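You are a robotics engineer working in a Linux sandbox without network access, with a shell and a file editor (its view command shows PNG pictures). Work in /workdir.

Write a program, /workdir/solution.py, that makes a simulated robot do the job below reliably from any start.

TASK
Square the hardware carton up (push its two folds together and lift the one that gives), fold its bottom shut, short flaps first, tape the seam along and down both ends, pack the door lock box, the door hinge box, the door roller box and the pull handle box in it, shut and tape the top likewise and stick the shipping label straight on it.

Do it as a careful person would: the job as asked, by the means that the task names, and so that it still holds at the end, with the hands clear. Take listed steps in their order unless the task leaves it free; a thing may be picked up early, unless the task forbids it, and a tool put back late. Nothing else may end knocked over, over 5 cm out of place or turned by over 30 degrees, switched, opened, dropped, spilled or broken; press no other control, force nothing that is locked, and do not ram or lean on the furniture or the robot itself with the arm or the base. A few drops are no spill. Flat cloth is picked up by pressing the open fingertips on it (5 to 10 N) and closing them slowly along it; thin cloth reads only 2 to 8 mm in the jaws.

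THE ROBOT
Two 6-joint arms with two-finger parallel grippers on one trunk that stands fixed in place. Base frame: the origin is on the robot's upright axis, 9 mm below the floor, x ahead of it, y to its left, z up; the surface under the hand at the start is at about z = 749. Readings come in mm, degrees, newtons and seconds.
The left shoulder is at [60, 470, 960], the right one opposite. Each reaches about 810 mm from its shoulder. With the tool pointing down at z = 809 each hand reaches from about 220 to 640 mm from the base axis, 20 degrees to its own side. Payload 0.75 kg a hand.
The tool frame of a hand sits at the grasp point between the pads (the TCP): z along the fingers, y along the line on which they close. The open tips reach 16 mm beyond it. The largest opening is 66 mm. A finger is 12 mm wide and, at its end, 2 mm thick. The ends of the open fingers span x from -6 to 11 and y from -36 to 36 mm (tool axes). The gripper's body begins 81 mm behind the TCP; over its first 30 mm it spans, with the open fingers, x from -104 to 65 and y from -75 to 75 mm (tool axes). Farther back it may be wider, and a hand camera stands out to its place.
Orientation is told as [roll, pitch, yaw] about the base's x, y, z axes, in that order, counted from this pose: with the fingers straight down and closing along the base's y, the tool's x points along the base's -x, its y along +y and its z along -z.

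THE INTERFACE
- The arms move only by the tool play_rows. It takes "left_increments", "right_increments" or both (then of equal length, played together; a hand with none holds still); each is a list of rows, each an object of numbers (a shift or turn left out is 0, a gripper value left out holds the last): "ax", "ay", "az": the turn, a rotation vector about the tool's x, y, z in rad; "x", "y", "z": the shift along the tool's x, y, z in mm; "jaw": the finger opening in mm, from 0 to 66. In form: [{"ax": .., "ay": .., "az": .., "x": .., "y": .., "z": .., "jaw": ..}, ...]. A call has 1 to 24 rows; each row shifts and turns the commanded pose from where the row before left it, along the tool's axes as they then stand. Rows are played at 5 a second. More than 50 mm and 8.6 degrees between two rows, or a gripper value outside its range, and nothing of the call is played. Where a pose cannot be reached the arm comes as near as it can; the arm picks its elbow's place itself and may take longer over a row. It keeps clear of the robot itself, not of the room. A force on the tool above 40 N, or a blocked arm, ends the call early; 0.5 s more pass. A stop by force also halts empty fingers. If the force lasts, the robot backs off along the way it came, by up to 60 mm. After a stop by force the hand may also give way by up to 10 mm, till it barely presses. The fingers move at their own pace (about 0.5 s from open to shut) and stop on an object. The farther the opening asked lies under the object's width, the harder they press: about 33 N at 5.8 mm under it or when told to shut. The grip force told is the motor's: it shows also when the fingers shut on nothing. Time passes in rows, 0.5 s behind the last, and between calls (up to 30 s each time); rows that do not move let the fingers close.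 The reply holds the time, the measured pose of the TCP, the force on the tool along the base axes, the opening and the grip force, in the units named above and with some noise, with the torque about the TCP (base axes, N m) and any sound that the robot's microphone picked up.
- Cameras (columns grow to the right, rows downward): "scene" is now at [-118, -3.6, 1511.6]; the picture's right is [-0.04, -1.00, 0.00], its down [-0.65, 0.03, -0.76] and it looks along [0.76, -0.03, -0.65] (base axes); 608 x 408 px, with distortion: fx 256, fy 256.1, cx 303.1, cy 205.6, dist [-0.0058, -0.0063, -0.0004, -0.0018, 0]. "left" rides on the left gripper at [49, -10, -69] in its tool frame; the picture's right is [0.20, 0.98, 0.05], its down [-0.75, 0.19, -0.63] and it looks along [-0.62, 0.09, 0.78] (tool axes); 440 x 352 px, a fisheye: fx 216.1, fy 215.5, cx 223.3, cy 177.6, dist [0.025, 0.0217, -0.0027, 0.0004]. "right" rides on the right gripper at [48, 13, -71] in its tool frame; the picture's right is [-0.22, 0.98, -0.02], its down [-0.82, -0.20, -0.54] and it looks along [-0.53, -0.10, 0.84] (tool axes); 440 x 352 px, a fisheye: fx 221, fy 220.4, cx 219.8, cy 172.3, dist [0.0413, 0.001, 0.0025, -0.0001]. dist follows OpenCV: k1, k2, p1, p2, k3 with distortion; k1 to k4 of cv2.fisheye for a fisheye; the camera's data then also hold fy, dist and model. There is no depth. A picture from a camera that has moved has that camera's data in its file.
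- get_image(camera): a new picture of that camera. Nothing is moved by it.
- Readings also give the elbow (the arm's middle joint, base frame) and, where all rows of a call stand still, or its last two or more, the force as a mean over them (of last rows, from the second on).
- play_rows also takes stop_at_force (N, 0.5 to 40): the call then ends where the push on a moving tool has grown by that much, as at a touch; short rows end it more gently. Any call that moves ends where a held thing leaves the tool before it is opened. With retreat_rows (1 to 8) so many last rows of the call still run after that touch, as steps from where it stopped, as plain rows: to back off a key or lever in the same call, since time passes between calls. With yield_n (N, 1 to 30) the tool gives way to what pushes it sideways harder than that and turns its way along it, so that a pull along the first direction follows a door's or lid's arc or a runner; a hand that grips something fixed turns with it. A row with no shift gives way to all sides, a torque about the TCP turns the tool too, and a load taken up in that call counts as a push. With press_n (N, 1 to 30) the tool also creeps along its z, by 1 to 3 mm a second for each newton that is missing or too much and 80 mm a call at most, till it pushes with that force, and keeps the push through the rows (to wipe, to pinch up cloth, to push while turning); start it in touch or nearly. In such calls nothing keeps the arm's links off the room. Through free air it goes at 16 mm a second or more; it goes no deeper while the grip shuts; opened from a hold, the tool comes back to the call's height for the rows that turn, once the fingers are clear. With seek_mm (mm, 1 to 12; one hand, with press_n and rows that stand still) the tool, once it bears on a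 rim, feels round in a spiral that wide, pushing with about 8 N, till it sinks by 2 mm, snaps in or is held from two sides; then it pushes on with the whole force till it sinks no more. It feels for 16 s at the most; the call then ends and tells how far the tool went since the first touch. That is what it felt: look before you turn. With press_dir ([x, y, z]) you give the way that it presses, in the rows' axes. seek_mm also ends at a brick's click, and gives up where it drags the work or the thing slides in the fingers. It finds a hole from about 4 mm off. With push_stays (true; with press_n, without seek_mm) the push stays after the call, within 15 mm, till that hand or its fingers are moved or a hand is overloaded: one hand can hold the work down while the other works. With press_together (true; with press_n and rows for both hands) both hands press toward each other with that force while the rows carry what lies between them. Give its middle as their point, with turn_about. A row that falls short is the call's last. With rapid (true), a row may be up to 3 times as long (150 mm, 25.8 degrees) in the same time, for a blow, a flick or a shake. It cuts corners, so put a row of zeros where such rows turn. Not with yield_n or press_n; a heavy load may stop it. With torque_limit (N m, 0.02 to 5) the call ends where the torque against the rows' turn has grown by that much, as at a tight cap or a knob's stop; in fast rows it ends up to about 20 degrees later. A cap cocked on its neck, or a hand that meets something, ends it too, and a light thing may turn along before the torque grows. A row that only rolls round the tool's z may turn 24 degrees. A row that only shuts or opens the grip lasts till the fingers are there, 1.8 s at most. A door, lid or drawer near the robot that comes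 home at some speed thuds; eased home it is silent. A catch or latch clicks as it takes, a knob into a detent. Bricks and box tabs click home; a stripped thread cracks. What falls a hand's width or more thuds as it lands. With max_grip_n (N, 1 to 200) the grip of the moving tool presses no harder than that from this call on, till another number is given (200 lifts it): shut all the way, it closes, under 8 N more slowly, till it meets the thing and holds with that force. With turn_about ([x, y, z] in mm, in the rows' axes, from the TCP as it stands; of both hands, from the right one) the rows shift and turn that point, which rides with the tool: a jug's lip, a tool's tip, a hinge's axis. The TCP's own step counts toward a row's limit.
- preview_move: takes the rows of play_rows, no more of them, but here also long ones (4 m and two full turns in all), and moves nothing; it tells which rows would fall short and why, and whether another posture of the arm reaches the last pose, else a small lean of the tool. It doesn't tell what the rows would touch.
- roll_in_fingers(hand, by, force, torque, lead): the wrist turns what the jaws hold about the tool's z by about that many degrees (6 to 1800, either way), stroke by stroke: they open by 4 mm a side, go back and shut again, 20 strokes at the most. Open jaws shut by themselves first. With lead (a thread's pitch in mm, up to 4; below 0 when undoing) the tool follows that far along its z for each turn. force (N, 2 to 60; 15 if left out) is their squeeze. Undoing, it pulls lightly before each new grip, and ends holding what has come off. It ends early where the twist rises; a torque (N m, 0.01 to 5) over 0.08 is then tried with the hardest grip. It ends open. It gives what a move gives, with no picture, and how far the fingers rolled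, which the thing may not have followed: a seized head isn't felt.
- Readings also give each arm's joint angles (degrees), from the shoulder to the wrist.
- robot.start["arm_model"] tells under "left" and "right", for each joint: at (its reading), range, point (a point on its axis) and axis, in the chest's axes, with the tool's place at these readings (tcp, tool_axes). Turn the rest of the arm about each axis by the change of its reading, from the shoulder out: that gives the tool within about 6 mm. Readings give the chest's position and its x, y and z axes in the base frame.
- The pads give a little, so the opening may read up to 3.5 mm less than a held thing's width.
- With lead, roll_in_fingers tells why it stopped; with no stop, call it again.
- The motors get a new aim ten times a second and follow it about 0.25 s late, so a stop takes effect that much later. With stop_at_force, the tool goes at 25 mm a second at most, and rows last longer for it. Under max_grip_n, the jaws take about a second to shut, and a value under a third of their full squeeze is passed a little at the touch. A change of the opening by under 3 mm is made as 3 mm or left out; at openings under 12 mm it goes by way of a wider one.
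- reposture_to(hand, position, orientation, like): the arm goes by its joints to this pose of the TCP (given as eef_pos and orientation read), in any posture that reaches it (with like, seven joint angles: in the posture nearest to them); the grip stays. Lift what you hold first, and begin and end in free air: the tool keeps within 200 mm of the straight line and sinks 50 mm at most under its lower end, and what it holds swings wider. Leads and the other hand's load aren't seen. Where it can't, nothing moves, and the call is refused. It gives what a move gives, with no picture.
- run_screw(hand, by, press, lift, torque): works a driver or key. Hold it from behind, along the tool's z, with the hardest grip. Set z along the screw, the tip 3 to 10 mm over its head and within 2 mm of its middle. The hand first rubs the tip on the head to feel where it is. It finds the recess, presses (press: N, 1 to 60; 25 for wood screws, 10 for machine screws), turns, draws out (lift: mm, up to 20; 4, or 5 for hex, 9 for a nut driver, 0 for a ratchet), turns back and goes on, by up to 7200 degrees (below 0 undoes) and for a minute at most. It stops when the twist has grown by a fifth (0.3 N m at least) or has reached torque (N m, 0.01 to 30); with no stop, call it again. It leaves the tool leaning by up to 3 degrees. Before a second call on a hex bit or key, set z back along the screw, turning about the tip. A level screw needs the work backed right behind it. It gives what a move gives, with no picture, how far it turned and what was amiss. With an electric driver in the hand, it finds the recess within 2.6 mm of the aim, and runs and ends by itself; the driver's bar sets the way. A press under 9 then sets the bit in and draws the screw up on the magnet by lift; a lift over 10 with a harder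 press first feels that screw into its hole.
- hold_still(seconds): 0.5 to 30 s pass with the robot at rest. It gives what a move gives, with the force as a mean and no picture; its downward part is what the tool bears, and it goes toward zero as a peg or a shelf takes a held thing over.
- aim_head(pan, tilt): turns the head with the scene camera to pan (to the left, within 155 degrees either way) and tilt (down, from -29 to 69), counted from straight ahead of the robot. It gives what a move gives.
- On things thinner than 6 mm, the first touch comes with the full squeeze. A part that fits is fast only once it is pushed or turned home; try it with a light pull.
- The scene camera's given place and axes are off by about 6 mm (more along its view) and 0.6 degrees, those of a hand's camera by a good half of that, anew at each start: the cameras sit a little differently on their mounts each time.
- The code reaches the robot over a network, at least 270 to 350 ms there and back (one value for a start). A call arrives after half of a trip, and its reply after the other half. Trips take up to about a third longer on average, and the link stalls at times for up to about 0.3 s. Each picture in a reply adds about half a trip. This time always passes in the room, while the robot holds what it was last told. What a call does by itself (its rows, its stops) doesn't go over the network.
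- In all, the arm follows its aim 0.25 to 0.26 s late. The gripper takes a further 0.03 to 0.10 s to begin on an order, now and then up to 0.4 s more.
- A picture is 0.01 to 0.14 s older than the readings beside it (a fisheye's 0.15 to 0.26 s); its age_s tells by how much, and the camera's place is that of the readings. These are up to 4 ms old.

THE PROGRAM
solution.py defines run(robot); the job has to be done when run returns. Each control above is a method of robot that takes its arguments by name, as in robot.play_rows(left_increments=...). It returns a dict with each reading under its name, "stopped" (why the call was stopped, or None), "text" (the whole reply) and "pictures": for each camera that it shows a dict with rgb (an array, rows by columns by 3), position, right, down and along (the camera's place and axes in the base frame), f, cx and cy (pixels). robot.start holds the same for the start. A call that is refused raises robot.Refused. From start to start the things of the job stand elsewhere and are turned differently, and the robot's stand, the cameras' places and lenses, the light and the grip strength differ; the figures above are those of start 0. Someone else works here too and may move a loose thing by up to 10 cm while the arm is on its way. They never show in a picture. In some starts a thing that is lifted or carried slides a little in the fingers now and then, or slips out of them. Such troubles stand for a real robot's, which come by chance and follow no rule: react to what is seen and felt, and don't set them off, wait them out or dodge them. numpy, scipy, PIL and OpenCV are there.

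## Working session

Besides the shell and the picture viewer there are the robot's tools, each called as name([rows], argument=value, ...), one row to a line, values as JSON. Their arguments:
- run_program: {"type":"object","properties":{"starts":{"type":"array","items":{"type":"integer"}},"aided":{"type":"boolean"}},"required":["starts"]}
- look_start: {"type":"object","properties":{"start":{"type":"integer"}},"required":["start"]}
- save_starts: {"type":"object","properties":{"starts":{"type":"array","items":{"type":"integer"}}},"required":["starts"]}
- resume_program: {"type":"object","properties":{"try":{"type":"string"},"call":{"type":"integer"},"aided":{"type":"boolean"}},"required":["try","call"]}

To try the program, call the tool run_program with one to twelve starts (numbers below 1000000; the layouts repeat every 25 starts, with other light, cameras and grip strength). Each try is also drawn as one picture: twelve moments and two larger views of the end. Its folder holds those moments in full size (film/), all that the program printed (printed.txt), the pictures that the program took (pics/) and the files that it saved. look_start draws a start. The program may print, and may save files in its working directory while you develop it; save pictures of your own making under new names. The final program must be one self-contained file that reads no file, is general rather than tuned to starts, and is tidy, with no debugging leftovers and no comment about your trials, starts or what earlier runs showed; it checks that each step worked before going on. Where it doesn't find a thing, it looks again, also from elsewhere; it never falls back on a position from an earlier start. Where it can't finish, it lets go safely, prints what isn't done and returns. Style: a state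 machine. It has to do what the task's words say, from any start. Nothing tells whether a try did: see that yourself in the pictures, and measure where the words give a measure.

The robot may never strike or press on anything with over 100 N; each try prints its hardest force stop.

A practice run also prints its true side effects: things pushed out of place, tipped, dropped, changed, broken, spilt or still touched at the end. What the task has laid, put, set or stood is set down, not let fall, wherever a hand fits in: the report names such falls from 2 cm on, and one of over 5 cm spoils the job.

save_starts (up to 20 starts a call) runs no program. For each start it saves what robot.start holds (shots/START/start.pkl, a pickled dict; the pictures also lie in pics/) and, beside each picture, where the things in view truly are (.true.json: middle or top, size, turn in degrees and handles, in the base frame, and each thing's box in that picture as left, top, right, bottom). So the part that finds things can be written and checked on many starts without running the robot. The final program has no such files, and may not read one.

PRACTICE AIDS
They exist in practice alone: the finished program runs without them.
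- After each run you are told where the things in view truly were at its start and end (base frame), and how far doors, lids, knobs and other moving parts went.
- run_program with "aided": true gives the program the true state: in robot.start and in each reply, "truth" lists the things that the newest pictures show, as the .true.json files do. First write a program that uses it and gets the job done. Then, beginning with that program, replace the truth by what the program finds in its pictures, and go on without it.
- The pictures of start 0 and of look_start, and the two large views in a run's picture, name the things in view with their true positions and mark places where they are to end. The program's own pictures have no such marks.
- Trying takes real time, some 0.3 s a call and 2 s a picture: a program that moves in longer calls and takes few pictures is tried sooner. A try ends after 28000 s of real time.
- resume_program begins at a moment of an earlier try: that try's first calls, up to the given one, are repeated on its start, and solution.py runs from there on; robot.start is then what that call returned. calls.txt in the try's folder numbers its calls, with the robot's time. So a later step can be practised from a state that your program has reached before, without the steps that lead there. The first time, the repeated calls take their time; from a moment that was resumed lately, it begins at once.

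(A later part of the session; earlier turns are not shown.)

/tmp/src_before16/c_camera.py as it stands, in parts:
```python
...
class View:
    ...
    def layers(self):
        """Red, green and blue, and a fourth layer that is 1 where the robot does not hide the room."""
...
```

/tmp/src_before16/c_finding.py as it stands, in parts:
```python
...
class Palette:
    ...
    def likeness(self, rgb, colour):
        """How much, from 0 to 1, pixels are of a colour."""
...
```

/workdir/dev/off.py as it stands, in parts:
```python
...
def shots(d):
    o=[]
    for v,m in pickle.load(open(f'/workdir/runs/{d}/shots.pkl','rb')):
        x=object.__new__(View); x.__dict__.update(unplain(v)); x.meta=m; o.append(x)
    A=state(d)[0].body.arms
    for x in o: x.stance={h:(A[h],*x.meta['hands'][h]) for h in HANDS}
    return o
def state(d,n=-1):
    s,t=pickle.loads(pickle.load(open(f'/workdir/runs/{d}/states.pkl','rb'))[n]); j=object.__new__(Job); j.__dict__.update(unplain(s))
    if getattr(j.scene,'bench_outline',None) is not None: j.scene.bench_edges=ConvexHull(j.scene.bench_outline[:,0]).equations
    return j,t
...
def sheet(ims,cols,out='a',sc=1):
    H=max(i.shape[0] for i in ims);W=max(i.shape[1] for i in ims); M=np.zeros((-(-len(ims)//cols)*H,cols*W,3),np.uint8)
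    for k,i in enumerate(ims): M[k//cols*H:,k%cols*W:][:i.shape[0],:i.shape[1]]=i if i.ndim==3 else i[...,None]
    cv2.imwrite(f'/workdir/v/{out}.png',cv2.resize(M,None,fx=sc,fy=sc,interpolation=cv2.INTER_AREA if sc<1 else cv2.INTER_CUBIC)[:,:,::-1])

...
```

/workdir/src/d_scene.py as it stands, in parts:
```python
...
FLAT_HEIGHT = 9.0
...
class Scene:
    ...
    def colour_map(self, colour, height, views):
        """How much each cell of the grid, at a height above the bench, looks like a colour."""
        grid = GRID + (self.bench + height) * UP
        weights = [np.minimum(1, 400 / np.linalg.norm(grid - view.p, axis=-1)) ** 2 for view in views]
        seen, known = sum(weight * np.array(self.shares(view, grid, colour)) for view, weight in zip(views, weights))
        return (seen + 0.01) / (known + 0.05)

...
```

```bash
cd /workdir && grep -o "== [a-z_]* @[0-9]*\|([a-z]*[0-9]*) *{flat[^}]*}" runs/139_start318/log.txt | tail -70 | tr '\n' ' '
```

```text
(slr71)  {flat -1,-2 1°} == plan_squaring @146 == make_room @146 == slide_flat @146 (slr74)  {flat -1,-2 0°} == square @151 (slr77)  {flat 52,8 -87°} == plan_squaring @156 == make_room @156 == slide_flat @156 (slr80)  {flat -1,-2 1°} == plan_squaring @161 == make_room @161 == slide_flat @161 (slr83)  {flat -1,-1 0°} == square @166 (slr86)  {flat 52,8 -87°} == plan_squaring @171 == make_room @171 == slide_flat @171 (slr89)  {flat -1,-2 1°} == plan_squaring @176 == make_room @176 == slide_flat @176 (slr92)  {flat -2,-2 0°} == square @181 (slr95)  {flat 52,7 -87°} == plan_squaring @186 == make_room @186 == slide_flat @186 (slr98)  {flat -2,-2 1°} == plan_squaring @191 == make_room @191 == slide_flat @191 (slr101)  {flat -1,-2 0°} == square @196 (slr104)  {flat 52,8 -86°} == plan_squaring @201 == make_room @201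 == slide_flat @201 (slr107)  {flat -2,-2 1°} == plan_squaring @206 == make_room @206 == slide_flat @206 (slr110)  {flat -1,-3 0°} == square @211 (slr113)  {flat 52,6 -87°} == plan_squaring @216 == make_room @216 == slide_flat @216 (slr116)  {flat -1,-2 1°} == plan_squaring @221 == make_room @221 == slide_flat @221 (slr119)  {flat -1,-2 0°} == square @226 (slr122)  {flat 52,9 -87°} == plan_squaring @231 == make_room @231 == slide_flat @231 (slr125)  {flat -2,-3 1°} == plan_squaring @236 == make_room @236 == slide_flat @236 (slr128)  {flat -1,-2 1°} == square @241 (slr131)  {flat 70,-20 -74°} == plan_squaring @246 == make_room @246 == finish @246 
```

```bash
cd /workdir && cat > /tmp/f.py <<'E'
exec(open('/workdir/dev/off.py').read())
d='139_start318'; S=shots(d); j,_=state(d,151); sc=j.scene
vs=S[77:80]; ims=[v.rgb for v in vs]
ims+= [(255*sc.palettes[v.camera].likeness(v.rgb.astype(float),'card')*(v.layers[...,3]>.99)).astype(np.uint8) for v in vs]
m=sc.colour_map('card',FLAT_HEIGHT,vs); ims.append((255*m[::-1,::-1].clip(0,1)).astype(np.uint8))
m=sc.colour_map('card',FLAT_HEIGHT,S[74:77]); ims.append((255*m[::-1,::-1].clip(0,1)).astype(np.uint8))
sheet(ims,3,sc=.7)
E
python3 /tmp/f.py; sed -n '84,96p' src/d_scene.py
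```

```text
    def obstacles(self, *skip):
        things = {"bench": Block(Spot(vec(0, 0, 0), 0), 4000, 4000, self.bench), "gun": self.gun_block(),
                  "carton": self.carton_block(), **self.boxes}
        return self.fixtures() + [block for name, block in things.items() if name not in skip]

    # ---- finding

    def shares(self, view, points, colour):
        """How much the points look like a colour, and which of them are in sight."""
        rgb, known = view.sample(points)
        return self.palettes[view.camera].likeness(rgb, colour) * known, known
```

View /workdir/v/a.png

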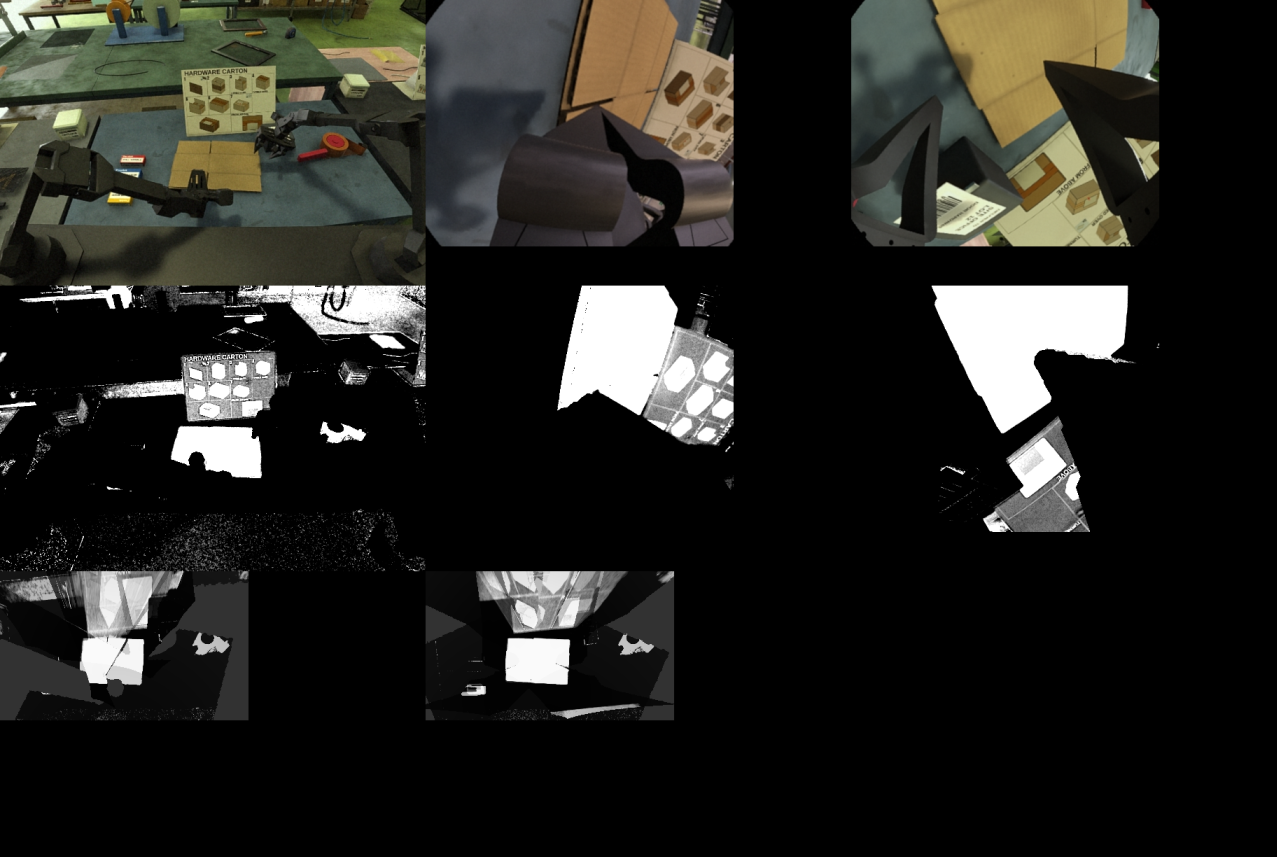

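```bash
cd /workdir && wc -l src/*.py && cat src/d_scene.py
```

```text
   170 src/a_geometry.py
   201 src/b_arm.py
   121 src/c_camera.py
   151 src/c_finding.py
   298 src/d_scene.py
   181 src/e_body.py
   404 src/f_paths.py
   721 src/g_job.py
   136 src/z_harness.py
  2383 total


# ------------------------------------------------------------------------------------------------------ things

LENGTH, WIDTH, FLAP, CARD = 213.6, 153.6, 76.0, 3.6     # between the middles of the carton's walls
SHORT_HINGE, LONG_HINGE = 47.0, 50.5                    # from the middle of the walls to the flaps' creases
SHUT_END, OPEN_END = LONG_HINGE + CARD / 2, LONG_HINGE + FLAP
FLAT_HEIGHT = 9.0
PANEL = np.array(list(itertools.product((0, 1), (0, 1), (-0.5, 0.5))))
BOXES = {"door hinge box": ("yellow", vec(86, 50, 30)), "door lock box": ("blue", vec(112, 52, 36)),
         "door roller box": ("green", vec(74, 46, 38)), "pull handle box": ("red", vec(104, 42, 28))}
STACK_X, STACK_Y = -30, 36                              # where the two stacks of boxes stand in the carton
BOX_WEIGHT, CARTON_WEIGHT = 3.5, 1.0
# The gun's frame sits in its roller: x toward the nose, y toward the blade, z along the roller.
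ROLLER_RADIUS, GUN_THICKNESS, GUN_WEIGHT = 12.5, 58.0, 4.3
GUN_MIDDLE, GUN_GRIP, GUN_MASS_CENTRE = vec(-141, 50, 0), vec(-185, 33, -12), vec(-116, 50, 0)
LABEL_LENGTH, LABEL_WIDTH, FEEDER_HEIGHT = 114.0, 76.0, 75.5
LABEL_SHAPE = cuboid(LABEL_LENGTH, LABEL_WIDTH, 0, 0)
GUN_SHAPE = prism(lattice((-290, -164), (22, 44)), -12, 12), prism(circle(-103.6, 58.7, 54.4, 32), -24, 24)
GUN_NOSE = prism([*circle(0, 0, ROLLER_RADIUS), (-60, 22), (-90, 5)], -24, 24)
GUN_HEAD = prism([(13, -13), (13, 13), (-15, 62), (-65, 100), (-103, 115), (-160, 100), (-160, -13)], -29, 29)
FLAT_SHAPE = cuboid(356, 252, 3, FLAT_HEIGHT)
LEAFLET_SHAPE = np.array([(x, y, z) for x in (-211, 211) for y, z in ((-90, 0), (54, 265))])


def carton_shape(skew, upper=(0, 0, 0, 0), lower=0):
    """Walls and flaps of the standing carton. The upper flaps: short left, long right, short right, long left."""
    corners = [x * LENGTH / 2 * level(0) + y * WIDTH / 2 * level(90 + skew) for x, y in ((-1, 1), (-1, -1), (1, -1), (1, 1))]
    parts = []
    for a, b, hinge, angle in zip(corners, corners[1:] + corners, (SHORT_HINGE, LONG_HINGE) * 2, upper):
        along = unit(b - a)
        inward = np.cross(UP, along)
        panels = [(-hinge * UP, 2 * hinge * UP, -1)]
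        panels += [(end * hinge * UP, FLAP * (inward * sin(fold) + end * UP * cos(fold)), 2)
                   for end, fold in ((1, angle), (-1, lower))]
        for root, span, inset in panels:
            sides = np.array([b - a - 2 * inset * along, span, CARD * unit(np.cross(along, span))])
            parts.append(a + inset * along + root + PANEL @ sides)
    return parts


def lying_shape(skew):
    height = WIDTH * cos(skew) + CARD
    return [part @ about_x(90).T + height / 2 * UP for part in carton_shape(skew)]


class Scene:
    """Where the things are."""

    def __init__(self):
        self.bench = self.bench_edges = None
        self.boxes, self.palettes = {}, {}
        self.skew, self.flaps, self.upright = 0, [0] * 4, False
        self.agreement = 0              # of the last fit with the pictures, from 0 to 1
        self.flat = self.tube = self.carton = self.gun = self.label = self.leaflet = None

    def on_bench(self, spot, x=0, y=0):
        return Spot(vec(*spot.at(x, y, 0)[:2], self.bench), spot.yaw)

    def inside_edge(self, points):
        """How far points lie within the bench's edge."""
        return -(points[..., :2] @ self.bench_edges[:, :2].T + self.bench_edges[:, 2]).max(-1)

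    def fixtures(self):
        """What has to stay where it is: the robot's own stand, the leaflet, the feeder and the label that juts out of it."""
        return [STAND, self.leaflet, Block(self.on_bench(self.label, 26), 122, 124, 77),
                Block(self.on_bench(self.label), LABEL_LENGTH + 4, LABEL_WIDTH + 4, 77)]

    def gun_block(self):
        return Block(self.on_bench(self.gun, *GUN_MIDDLE[:2]), 310, 128, GUN_THICKNESS)

    def flare(self):
        """How far the edges of the short flaps, and those of the long ones, stand out beyond the walls."""
        return vec(*(-FLAP * sin(min(0, *self.flaps[first::2])) for first in (0, 1)))

    def carton_block(self):
        if self.carton:
            rise = SHUT_END + FLAP * cos(min(90, *map(abs, self.flaps)))
            return Block(self.on_bench(self.carton), *(2 * self.flare() + (LENGTH + 10, WIDTH + 10)),
                         self.carton.p[2] - self.bench + rise)
        if self.tube:
            return Block(self.on_bench(self.tube), LENGTH + 30, 2 * OPEN_END, WIDTH + CARD)
        return flat_block(self.flat)

    def obstacles(self, *skip):
        things = {"bench": Block(Spot(vec(0, 0, 0), 0), 4000, 4000, self.bench), "gun": self.gun_block(),
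                  "carton": self.carton_block(), **self.boxes}
        return self.fixtures() + [block for name, block in things.items() if name not in skip]

    # ---- finding

    def shares(self, view, points, colour):
        """How much the points look like a colour, and which of them are in sight."""
        rgb, known = view.sample(points)
        return self.palettes[view.camera].likeness(rgb, colour) * known, known

    def colour_map(self, colour, height, views):
        """How much each cell of the grid, at a height above the bench, looks like a colour."""
        grid = GRID + (self.bench + height) * UP
        weights = [np.minimum(1, 400 / np.linalg.norm(grid - view.p, axis=-1)) ** 2 for view in views]
        seen, known = sum(weight * np.array(self.shares(view, grid, colour)) for view, weight in zip(views, weights))
        return (seen + 0.01) / (known + 0.05)

    def search(self, name, looks, views, near=None, leeway=180, avoid=()):
        """The rough spot of a thing, and the views that show it best.

        It has one of several looks. Each is a list of marks: (colour, height, points).
        """
        free = self.inside_edge(GRID) > -20
        for block in avoid:
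            free &= block.distance(GRID.reshape(-1, 3)).reshape(free.shape) >= 0
        matches = []
        for marks in looks:
            maps = [free * self.colour_map(colour, height, views) for colour, height, _ in marks]
            matches.append((marks, *best_match(maps, [points for *_, points in marks], near or Spot(None, 0), leeway)))
        marks, cell, yaw, score = max(matches, key=lambda match: match[-1])
        if score < 0.3:
            raise Setback(f"the {name} is not to be seen")
        spot = Spot(GRID[cell] + self.bench * UP, yaw)
        shown = {view: math.prod(self.shares(view, spot.world(prism(points, height, height)), colour)[0].mean()
                                 for colour, height, points in marks) ** (1 / len(marks)) for view in views}
        good = [view for view in views if shown[view] > 0.4 * max(shown.values())]
        return spot, sorted(good, key=lambda view: norm(view.p - spot.p) / shown[view])[:7]

    def fit(self, shape, starts, spread, views, colour=None):
        """Fits a shape to the pictures: to a given colour, or else to the colours that it has in each picture.

        Of several starts, the first is the likeliest. The room beyond the bench may have any colour, so it counts less.
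        """
        points = np.vstack([part for start in starts for part in shape(*start)])
        centre = (points.min(0) + points.max(0)) / 2
        sightings = [Sighting(view, centre, 25 + np.linalg.norm(points - centre, axis=1).max()) for view in views]
        for _ in range(1 if colour else 2):
            for sighting in sightings:
                if colour:
                    sighting.weigh(self.palettes[sighting.view.camera].likeness(sighting.rgb, colour),
                                   np.where(self.inside_edge(sighting.ground(self.bench)) > -15, 1, 0.25))
                else:
                    sighting.learn_colours(shape(*starts[0]))
            fits, merits = zip(*(fit_outline(shape, start, spread, sightings) for start in starts))
            starts = [fits[np.argmax(merits * 0.98 ** np.arange(len(fits)))]]
        cover, evidence = np.array([(sighting.cover(shape(*starts[0])), sighting.evidence)
                                    for sighting in sightings]).swapaxes(0, 1)
        self.agreement = (cover * evidence > 0).sum() / (1 + (evidence > 0).sum() + (cover * evidence < 0).sum())
        return starts[0]

    def settle(self, shape, spots, views, colour=None, rise=0, more=(), spread=()):
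        """Fits an upright shape. Returns its spot, which may be higher or lower by `rise`, and its other numbers."""
        points = np.vstack(shape(*more))
        middle = (points.min(0) + points.max(0)) / 2

        def placed(x, y, z, yaw, *numbers):
            return [Spot(vec(x, y, z), yaw).world(part - middle) for part in shape(*numbers)]

        starts = [(*spot.world(middle), spot.yaw, *more) for spot in spots]
        x, y, z, yaw, *numbers = self.fit(placed, starts, (5, 5, rise, 3, *spread), views, colour)
        return Spot(Spot(vec(x, y, z), yaw).world(-middle), yaw), *numbers

    def survey(self, views):
        self.bench = self.bench or 745.0
        by_camera = {camera: [view for view in views if view.camera == camera] for camera in (*HANDS, SCENE)}
        self.palettes = {camera: Palette(own, self.bench) for camera, own in by_camera.items()}
        for _ in range(2):
            self.find_bench_edges(views)
            self.find_leaflet(views)
            self.bench = self.find_label(views, rise=5).p[2] - FEEDER_HEIGHT
        card = self.find_flat(views).world(prism(lattice(range(-150, 151, 15), range(-100, 101, 15)), 3, FLAT_HEIGHT))
        for camera, own in by_camera.items():
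            self.palettes[camera].learn("card", colours_at(card, own))
        self.find_flat(views)
        self.find_gun(views)
        for name in BOXES:
            self.find_box(name, views)

    def find_bench_edges(self, views):
        bare = cv2.erode((self.colour_map("bench", 0, views) > 0.6).astype(np.uint8), np.ones((5, 5)))
        _, areas = cv2.connectedComponents(bare)
        ahead = areas[(bare > 0) & (abs(GRID[..., 0] - 520) < 200) & (abs(GRID[..., 1]) < 430)]
        self.bench_edges = ConvexHull(GRID[np.isin(areas, ahead), :2]).equations

    def find_flat(self, views):
        marks = [("card", FLAT_HEIGHT, lattice(np.linspace(-172, 172, 9), np.linspace(-120, 120, 5)))]
        spot, views = self.search("carton", [marks], views, Spot(None, -180), 90)
        spot, = self.settle(lambda: [FLAT_SHAPE], [spot], views, "card")
        # The slot between the flaps of the upper layer tells which way round it lies.
        lines = np.array([[(x, y, FLAT_HEIGHT) for y in (*range(-120, -55, 8), *range(60, 125, 8))] for x in range(-37, -22)])
        self.flat = max((Spot(spot.p, wrap(spot.yaw + turn + 90) - 90) for turn in (0, 180)), key=lambda way: sum(
            np.ptp(np.median(rgb[..., 0], axis=1))
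            for rgb, known in (view.sample(way.world(lines)) for view in views) if known.all()))
        return self.flat

    def find_tube(self, views):
        marks = [("card", height, lattice(shift + np.linspace(-100, 100, 4), (-120, 0, 120)))
                 for shift, height in ((-15, 6), (15, 140))]
        spot, views = self.search("carton", [marks], views, self.tube, 45)
        self.tube, self.skew = self.settle(lying_shape, [self.tube, spot], views, "card", more=[-8], spread=[5])
        return self.tube

    def find_carton(self, views):
        """Finds the standing carton, how far it is out of square, and how far its upper flaps are folded."""
        lower = 90 if self.upright else 0
        height = SHUT_END if self.upright else OPEN_END
        loose = not self.upright and max(self.flaps) < 60
        walls = np.r_[lattice(np.linspace(-100, 100, 5), (-72, 72)), lattice((-102, 102), (-36, 0, 36))]
        walls = walls @ (level(0)[:2], level(90 + self.skew)[:2])
        marks = [("card", 4, walls), ("card", height + 44, walls), ("not card", 0, walls * (1.16, 1.24))]
        spot, views = self.search("carton", [marks], views, self.carton, 45)
        self.carton, self.skew, *flaps = self.settle(
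            lambda skew, *flaps: carton_shape(skew, flaps, lower),
            [self.on_bench(start).raised(height) for start in (self.carton, spot)],
            views, "card", more=[self.skew * loose, *np.minimum(self.flaps, 85)], spread=[3 * loose, 12, 12, 12, 12])
        # A flap may be hidden in the outline, but it does not fold by itself.
        self.flaps = [angle if before > 20 else min(angle, 20) for angle, before in zip(flaps, self.flaps)]
        return self.carton

    def tape_cover(self, views):
        """The share of the seam, and of the way down each end wall, that is redder than the card beside it."""
        across, covers = vec(-56, -48, -40, -10, -5, 0, 5, 10, 40, 48, 56), []
        faces = [(UP, [[(x, y, SHUT_END) for y in across] for x in range(-90, 91, 15)])]
        faces += [(end * self.carton.x, [[(end * LENGTH / 2, y, SHUT_END - drop) for y in across] for drop in range(12, 37, 4)])
                  for end in (-1, 1)]
        for normal, points in faces:
            points, taped = self.carton.world(points), np.zeros(len(points), bool)
            for view in views:
                if unit(view.p - points[0, 2]) @ normal > 0.25:
                    rgb, known = view.sample(points)
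                    middle, sides = (np.median(chroma(rgb)[:, part, 0], axis=1) for part in (abs(across) < 24, abs(across) > 24))
                    taped |= known.all(1) & (middle - sides > 0.1)
            covers.append(taped.mean())
        return covers

    def find_leaflet(self, views):
        marks = [("white", height, lattice(range(-200, 201, 25), [0.54 * height - 90])) for height in (8, 130, 250)]
        marks.append(("not white", 0, lattice(range(-200, 201, 25), [-102])))
        spot, views = self.search("leaflet", [marks], views, Spot(None, -90), 60)
        spot, = self.settle(lambda: [LEAFLET_SHAPE], [spot], views)
        self.leaflet = Block(spot, 424, 196, 267)

    def find_box(self, name, views, near=None):
        """A box is white with a band of its colour, but for its bottom, which is of that colour all over."""
        colour, size = BOXES[name]
        band, rest = (lattice(np.linspace(-0.4, 0.4, 7), across) * size[:2] for across in ((0.27, 0.38), (-0.33, 0.02)))
        looks = [[(colour, size[2], band), (face, size[2], rest)] for face in ("white", colour)]
        avoid = [self.gun_block(), self.leaflet] + ([] if near else [self.carton_block()])
        spot, views = self.search(name, looks, views, near, avoid=avoid)
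        known = self.boxes[name].length / size[0] if name in self.boxes else None
        spot, scale = self.settle(lambda scale: [scale * cuboid(*size[:2], 0, size[2])], [spot], views,
                                  more=[known or 1], spread=[0 if known else 0.04])
        self.boxes[name] = Block(spot, *(scale * size))
        return self.boxes[name]

    def find_gun(self, views, near=None):
        marks = [("red", 36, lattice(range(-280, -170, 12), [33])),
                 ("orange", 52, circle(-105, 57, 47)), ("red", 52, circle(-105, 57, 24))]
        spot, views = self.search("tape gun", [marks], views, near)
        self.gun, = self.settle(lambda: GUN_SHAPE, [spot.raised(GUN_THICKNESS / 2)], views)
        return self.gun

    def find_hold(self, views, tool, hold):
        """How the gun sits in the hand."""
        def shape(*slip):
            p, R = hold.slipped(*slip)
            return [tool.p + (p + part @ R.T) @ tool.R.T for part in (*GUN_SHAPE, GUN_NOSE)]

        return hold.slipped(*self.fit(shape, [(0, 0, 0)], (5, 5, 3), views))

    def find_label(self, views, rise=0):
        marks = [("white", FEEDER_HEIGHT, lattice(range(-50, 51, 20), range(-30, 31, 20))),
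                 ("dark", FEEDER_HEIGHT - 8, lattice((66, 76), range(-50, 51, 20)))]
        spot, views = self.search("label", [marks], views, self.label, avoid=[self.leaflet] if self.leaflet else [])
        self.label, = self.settle(lambda: [LABEL_SHAPE], [spot.raised(FEEDER_HEIGHT)], views, rise=rise)
        return self.label

    def shows_label(self, views, corners):
        face = corners[0] + lattice(np.linspace(0.1, 0.9, 6), np.linspace(0.1, 0.9, 9)) @ (corners[1:3] - corners[0])
        return max(self.shares(view, face, "white")[0].mean() for view in views) > 0.4

    def find_held_label(self, views, tool, grip):
        """How the label sits between the fingers."""
        def shape(slant, depth, aside, droop):
            return [tool.p + grip._replace(slant=slant, depth=depth, aside=aside).outline(droop) @ tool.R.T]

        slant, depth, aside, _ = self.fit(shape, [(grip.slant, grip.depth, grip.aside, 5)], (5, 4, 4, 5), views)
        return grip._replace(slant=slant, depth=depth, aside=aside)

    def find_stuck_label(self, views, near):
        height = near.p[2] - self.bench
        marks = [("not card", height, lattice(range(-50, 51, 20), range(-30, 31, 20))),
                 ("card", height, lattice((-70, 70), (-20, 0, 20)))]
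        spot, views = self.search("label", [marks], views, near, 45)
        label, = self.settle(lambda: [LABEL_SHAPE], [spot.raised(height)], views)
        if norm(label.p - near.p) > 45 or not self.shows_label(views, label.world(LABEL_SHAPE)):
            raise Setback("the label is not on the carton")
        return label


def flat_block(flat):
    return Block(flat, LENGTH + WIDTH, 2 * OPEN_END, FLAT_HEIGHT)
```

```bash
cd /workdir && cat src/c_finding.py
```

```text
# ----------------------------------------------------------------------------------------------------- finding

# Each colour by how its chroma differs from the bench's: the direction, and the lengths at which it begins and is full.
HUES = {"card": (-49, 0.2, 0.36), "orange": (-52, 0.45, 0.8), "red": (-15, 0.35, 0.7), "yellow": (-78, 0.3, 0.7),
        "green": (-128, 0.15, 0.45), "blue": (125, 0.08, 0.3)}
GRID = np.stack(np.meshgrid(np.arange(150, 1000, 4.0), np.arange(-780, 640, 4.0), 0, indexing="ij"), -1)[:, :, 0]


def ramp(values, low, high):
    return np.clip((values - low) / (high - low), 0, 1)


def chroma(rgb):
    """The logarithms of red and of blue over green, which do not change with the shade."""
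    logs = np.log(rgb + 6)
    return logs[..., ::2] - logs[..., 1:2]


class Palette:
    """How colours look to one camera. They are told from the bench's, the bluest of the large areas in front of the robot."""

    def __init__(self, views, height):
        rgb = colours_at(prism(lattice(range(330, 680, 12), range(-480, 480, 12)), height, height), views)
        rgb = rgb[rgb[:, 1] > 55]
        self.bench = np.median(rgb[np.argsort(chroma(rgb) @ (1, -1))[:len(rgb) // 2]], axis=0)
        self.hues = dict(HUES)

    def learn(self, colour, rgb):
        if len(rgb) > 50:
            tint = np.median(chroma(rgb) - chroma(self.bench), axis=0)
            self.hues[colour] = heading_of(tint), 0.38 * norm(tint), 0.62 * norm(tint)

    def likeness(self, rgb, colour):
        """How much, from 0 to 1, pixels are of a colour."""
        if colour.startswith("not "):
            return 1 - self.likeness(rgb, colour[4:])
        tint, shade = chroma(rgb) - chroma(self.bench), (rgb[..., 0] + 6) / (self.bench[0] + 6)
        if colour == "bench":
            return ramp(np.linalg.norm(tint, axis=-1), 0.16, 0.08) * ramp(shade, 0.4, 0.55)
        if colour == "white":
            return ramp(shade, 1.15, 1.45) * ramp(np.linalg.norm(tint, axis=-1), 0.55, 0.35)
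        if colour == "dark":
            return np.maximum(ramp(shade, 0.9, 0.5), ramp(shade, 1.4, 1.1) * ramp(tint @ (1, -1), 0.03, 0.15))
        direction, begins, full = self.hues[colour]
        return ramp(tint @ level(direction)[:2] - 0.7 * abs(tint @ level(direction + 90)[:2]), begins, full)


def colours_at(points, views):
    return np.vstack([rgb[known] for rgb, known in (view.sample(points) for view in views)])


def lattice(xs, ys):
    return np.array(list(itertools.product(xs, ys)), float)


def circle(x, y, radius, count=16):
    return np.array([vec(x, y) + radius * level(360 * i / count)[:2] for i in range(count)])


def prism(outline, low, high):
    return np.array([(x, y, z) for z in (low, high) for x, y in outline])


def cuboid(length, width, low, high):
    return prism(lattice((-length / 2, length / 2), (-width / 2, width / 2)), low, high)


def best_match(maps, marks, near, leeway):
    """The cell and the yaw at which each set of marks lies best on its map, and how well. `near` is the likeliest spot."""
    rows, columns = maps[0].shape
    rim = int(max(abs(points).max() for points in marks) * 1.5 / 4) + 1
    maps = [np.pad(values.astype(np.float32), rim) for values in maps]
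    distance = np.zeros((rows, columns)) if near.p is None else np.linalg.norm((GRID - near.p)[..., :2], axis=-1)
    likely = (distance < 150) * (1 - 0.25 * ramp(distance, 10, 60))
    best = -1, None, None
    for yaw in near.yaw + np.arange(-leeway, leeway, 5):
        score = likely * (1 if near.p is None else 1 - 0.25 * ramp(abs(yaw - near.yaw), 5, 30))
        for values, points in zip(maps, marks):
            cells = np.round(points @ about_z(yaw)[:2, :2].T / 4).astype(int) + rim
            score = score * sum(values[i:i + rows, j:j + columns] for i, j in cells) / len(cells)
        if score.max() > best[0]:
            best = score.max(), np.unravel_index(score.argmax(), score.shape), yaw
    return best[1], float(best[2]), best[0] ** (1 / len(maps))


class Sighting:
    """What a picture shows of a ball of space, as a pinhole camera that is aimed at it would see it."""

    SIZE = 360

    def __init__(self, view, centre, radius):
        self.view = view
        along = unit(centre - view.p)
        right = unit(np.cross(view.R[:, 1], along))
        self.R = np.c_[right, np.cross(along, right), along]
        self.focal = self.SIZE / 2 / math.tan(math.asin(min(radius / norm(centre - view.p), 0.87)))
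        across = (np.indices((self.SIZE, self.SIZE)).T - self.SIZE / 2) / self.focal
        self.rays = across @ self.R[:, :2].T + along
        self.rgb, self.known = view.sample(view.p + 100 * self.rays)
        self.evidence = None            # from 1 on the thing to -1 beside it

    def cover(self, parts):
        """The pixels that these convex parts cover."""
        mask = np.zeros((self.SIZE, self.SIZE), np.float32)
        for part in parts:
            seen = (part - self.view.p) @ self.R
            pixels = seen[:, :2] / np.maximum(seen[:, 2:], 10) * self.focal + self.SIZE / 2
            cv2.fillConvexPoly(mask, cv2.convexHull((16 * pixels).astype(np.int32)), 1, shift=4)
        return mask

    def ground(self, height):
        """Where the pixels' rays meet a level plane."""
        return self.view.p + self.rays * (height - self.view.p[2]) / np.minimum(self.rays[..., 2:], -0.01)

    def weigh(self, belongs, trust=1):
        self.evidence = (np.minimum(2 * belongs - 1, trust) * self.known).astype(np.float32)

    def learn_colours(self, parts):
        """Weighs the pixels by the colours inside and round the parts."""
        inside = self.cover(parts) > 0
        around = ~inside & (cv2.dilate(inside.astype(np.uint8), np.ones((71, 71))) > 0)
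        bins = (self.rgb // 8).astype(int) @ (1024, 32, 1)
        own, other = (gaussian_filter(np.bincount(bins[mask & self.known], minlength=32 ** 3).reshape(32, 32, 32)
                                      / (1.0 + (mask & self.known).sum()), 0.8).ravel() for mask in (inside, around))
        self.weigh((own / (own + other + 1e-7))[bins])


def fit_outline(shape, start, spread, sightings):
    """The numbers, within about their spread of the start, at which a shape covers just what belongs to it, and how well."""
    start, spread = vec(*start), vec(*spread)

    def merit(change):
        parts = shape(*(start + change * spread))
        return sum(np.vdot(sighting.cover(parts), sighting.evidence) for sighting in sightings) - 8 * change @ change

    change = np.zeros(len(start))
    best = merit(change)
    for step in (1, 0.4, 0.15, 0.06):
        for _ in range(8):
            before = change
            for direction in [*(step * np.eye(len(start))[spread > 0]), None]:
                for trial in (2 * change - before,) if direction is None else (change + direction, change - direction):
                    value = merit(trial)
                    if value > best:
                        best, change = value, trial
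                        break
            if change is before:
                break
    return start + change * spread, best
```

```bash
cd /workdir && cat dev/off.py; cat mk; ls runs | tail -30
```

```text
"""offline helpers"""
import glob,pickle,os,sys,time
for f in sorted(glob.glob('/workdir/src/[a-y]_*.py')): exec(compile(open(f).read(),f,'exec'))
np.set_printoptions(precision=1,suppress=True,linewidth=200)
_h=open('/workdir/src/z_harness.py').read(); exec(_h[_h.index('def unplain'):_h.index('class Enough')])
def I(v): return ','.join(str(int(round(x))) for x in np.ravel(v))
def shots(d):
    o=[]
    for v,m in pickle.load(open(f'/workdir/runs/{d}/shots.pkl','rb')):
        x=object.__new__(View); x.__dict__.update(unplain(v)); x.meta=m; o.append(x)
    A=state(d)[0].body.arms
    for x in o: x.stance={h:(A[h],*x.meta['hands'][h]) for h in HANDS}
    return o
def state(d,n=-1):
    s,t=pickle.loads(pickle.load(open(f'/workdir/runs/{d}/states.pkl','rb'))[n]); j=object.__new__(Job); j.__dict__.update(unplain(s))
    if getattr(j.scene,'bench_outline',None) is not None: j.scene.bench_edges=ConvexHull(j.scene.bench_outline[:,0]).equations
    return j,t
def runs(*pats): return [os.path.basename(d) for p in pats for d in sorted(glob.glob(f'/workdir/runs/{p}*'))]
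def sheet(ims,cols,out='a',sc=1):
    H=max(i.shape[0] for i in ims);W=max(i.shape[1] for i in ims); M=np.zeros((-(-len(ims)//cols)*H,cols*W,3),np.uint8)
    for k,i in enumerate(ims): M[k//cols*H:,k%cols*W:][:i.shape[0],:i.shape[1]]=i if i.ndim==3 else i[...,None]
    cv2.imwrite(f'/workdir/v/{out}.png',cv2.resize(M,None,fx=sc,fy=sc,interpolation=cv2.INTER_AREA if sc<1 else cv2.INTER_CUBIC)[:,:,::-1])

def use_truth():
    g=globals(); g['DEV']={}; exec(_h[_h.index('def true_carton'):_h.index('def clog')],g); exec(open('/workdir/dev/truth.py').read(),g)
def fake(j,verbose=True):
    """dry run: no physics; the scene is as expected"""
    b=j.body; b.readings={'time_s':0}; b.sounds=Counter(); j.scene.__dict__={**Scene().__dict__,**j.scene.__dict__}
    Body.call=lambda s,c,**k:{'stopped':None}; Body.joints=lambda s,h:s.arms[h].q; Body.look=lambda s,*c:[]
    class Any(float):
        __lt__=__gt__=lambda s,o:(o in(17,28))
        __sub__=lambda s,o:0
    Body.gap=lambda s,h:Any(1)
    for k in ('flat','tube','carton','gun','label'): setattr(Scene,'find_'+k,lambda s,*a,k=k,**kw:getattr(s,k))
    Scene.find_box=lambda s,n,*a,**k:s.boxes[n]; Scene.find_hold=lambda s,v,t,h:h
    j.worst={}; j.flips=[]
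    def play(s,tracks,**o):
        out=''
        for h,t in tracks.items():
            a=s.arms[h]; Q=np.array([a.q]+[x[0] for x in t]); m=np.minimum(Q-JOINT_LOW,JOINT_HIGH-Q).min(0); d=abs(np.diff(Q,axis=0)).max()
            for x in t: a.row_to(*x)
            if Q[:,4].min()<0<Q[:,4].max(): j.flips.append(j.state[:9]+h[0].upper())
            c=min(clearance(hand_points(a.pose(q),a.jaw),j.scene.fixtures()) for q in Q)
            out+=f' |{h[0]} n{len(t)} m{m.min():.0f}(q{m.argmin()}) d{d:.0f} c{c:.0f}'
            w=j.worst.setdefault(j.state,[99,0,999]); w[:]=min(w[0],round(m.min())),max(w[1],round(d)),min(w[2],round(c))
        if verbose: print(j.state,out)
    Body.play=play
    return j

def dense_hand(a,jaw=None):
    jaw=(a.jaw or 0) if jaw is None else jaw
    def box(x,y,z): return list(itertools.product(*[np.linspace(l,h,int((h-l)/10)+2) for l,h in (x,y,z)]))
    P=box((-20,20),(-75,75),(-103,-81))+box((-104,-20),(-22,22),(-140,-102))+box((20,65),(-22,22),(-103,-65))+box((-30,30),(-32,32),(-235,-103))
    for z in np.linspace(-81,16,14):
        w=np.interp(z,(-55,-20,16),(24,14,6)); t=np.interp(z,(-55,-20,16),(29,15,2))
        P+=[(x*w,s*(jaw/2+k*t),z) for x in(-1,0,1) for s in(-1,1) for k in(0,.5,1)]
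    return a.p+np.array(P)@a.R.T

def ortho(v,spot,z,x0,x1,y0,y1,res=1.0):
    X,Y=np.meshgrid(np.arange(x0,x1,res),np.arange(y1,y0,-res)); P=spot.world(np.stack([X,Y,0*X+z],-1).reshape(-1,3))
    uv=v.project(P).reshape(*X.shape,2).astype(np.float32); return cv2.remap(v.rgb,uv[...,0],uv[...,1],cv2.INTER_CUBIC)

def layouts():
    import json
    L={}
    for d in glob.glob('/workdir/shots/*'):
        for f in glob.glob(d+'/pics/*.true.json'):
            for t in json.load(open(f))['things']: L.setdefault(int(os.path.basename(d))%25,{}).setdefault(t['name'],t)
    return dict(sorted(L.items()))

def arm_gap(A,al,ar,extra=None):
    out=[]
    for h,a in ((LEFT,al),(RIGHT,ar)):
        q=A[h].postures(a)
        if not q: return -99
        *_,e,w=A[h].links(q[0]); out.append((dense_hand(a),np.linspace(e,w,20)))
    (hl,fl),(hr,fr)=out
    if extra is not None: hr=np.vstack([hr,extra])
    return min(cdist(hl,hr).min(),cdist(hl,fr).min()-35,cdist(fl,hr).min()-35,cdist(fl,fr).min()-70)
def fine_ease(arm,P):
    Q=[Aim(*blend(a,b,t)) for a,b in zip(P,P[1:]) for t in np.linspace(0,1,8)]; return arm.best_ease(Q)
def trace(arm,P,k=0):
    q=arm.postures(P[0])[k]; o=[]
    for a,b in zip(P[:1]+P,P):
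        for t in np.linspace(0,1,12):
            n=Arm.nearest(arm.postures(blend(a,b,t)),q); q=q if n is None else n
        o+=[f"{norm(b.p-200*b.R[:,2]-arm.shoulder):.0f}:{I(q[3:])}"]
    return ' '.join(o)

def survey_views(r):
    V=[v for v in shots(r) if v.meta['state']=='calibrate']; T=V[-1].meta['truth']
    c,R,_=[v.meta['carton'] for v in V if v.meta['carton']][-1]; b=T['door lock box']['foot_top_z'][0]
    return V,T,Spot(vec(*c[:2],b),heading_of(R[:,0]))

SHOW=[]
def show_fits(ev=True):
    g=globals(); _f=g['fit_outline']
    def f(shape,start,spread,S):
        r,m0=_f(shape,start,spread,S); SHOW.append([])
        for s in S:
            im=s.rgb.astype(np.uint8).copy(); e=np.dstack([(127+120*s.evidence).astype(np.uint8)]*3)
            for p,c in ((start,(0,120,255)),(r,(0,255,0))):
                m=cv2.morphologyEx(s.cover(shape(*p)),cv2.MORPH_GRADIENT,np.ones((2,2)))>0; im[m]=c; e[m]=c
            SHOW[-1]+=[im,e] if ev else [im]
        return r,m0
    g['fit_outline']=f

def plan_map(j,pts=(),extra=(),sc=0.6):
    """top view: x up, y left"""
    s=j.scene; im=np.full((int(850*sc),int(1150*sc),3),255,np.uint8)
    P=lambda p:(int((700-p[1])*sc),int((1000-p[0])*sc))
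    G=GRID.reshape(-1,3); 
    for p in G[abs(s.inside_edge(G))<2.5]: cv2.circle(im,P(p),1,(0,160,160),-1)
    for p in pts: cv2.circle(im,P(p),1,(170,170,170),-1)
    def blk(b,c):
        C=b.spot.world([(x*b.length/2,y*b.width/2,0) for x,y in((-1,-1),(-1,1),(1,1),(1,-1))]); cv2.polylines(im,[np.array([P(p) for p in C])],True,c,2)
    for b in s.fixtures()+[s.gun_block(),s.carton_block()]: blk(b,(0,0,0))
    for n,b in s.boxes.items(): blk(b,dict(yellow=(220,180,0),blue=(0,0,255),green=(0,160,0),red=(255,0,0))[BOXES[n][0]])
    for b in extra: blk(b,(255,0,255))
    for x in range(200,1000,100): cv2.putText(im,str(x),P((x,700)),0,.35,(0,0,0))
    for y in range(-400,700,100): cv2.putText(im,str(y),P((980,y)),0,.35,(0,0,0))
    return im
#!/usr/bin/env python3
"""mk [final] [until=a,b] [resume=RUN_startN:call] [extra=file] [away]"""
import sys,glob,pickle,py_compile
o=dict((a.split('=')+[1])[:2] for a in sys.argv[1:])
s='\n\n\n'.join(open(f).read().strip('\n') for f in sorted(glob.glob('/workdir/src/[a-y]_*.py')))+'\n'
if 'final' not in o:
    r=None
    if 'resume' in o:
        d,n=o['resume'].split(':'); r=(int(n),pickle.load(open(f'/workdir/runs/{d}/states.pkl','rb'))[int(n)])
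    s+=open('/workdir/src/z_harness.py').read()+f"UNTIL={o.get('until','').split(',')!r}\nAWAY={'away' in o}\nSTATE={o.get('state')!r}\nRESUME={r!r}\n"
    for f in o.get('extra','').split(','):
        if f: s+=open(f'/workdir/dev/{f}.py').read()
open('/workdir/solution.py','w').write(s); py_compile.compile('/workdir/solution.py',doraise=True)
132_start206
132_start208
132_start209
132_start211
132_start213
132_start215
132_start217
132_start220
132_start222
133_start213
133_start215
133_start220
133_start222
134_start213
135_start64
136_start213
137_start213
138_start301
138_start304
138_start305
138_start307
138_start310
138_start312
138_start313
138_start314
138_start315
138_start316
138_start318
138_start322
139_start318
```

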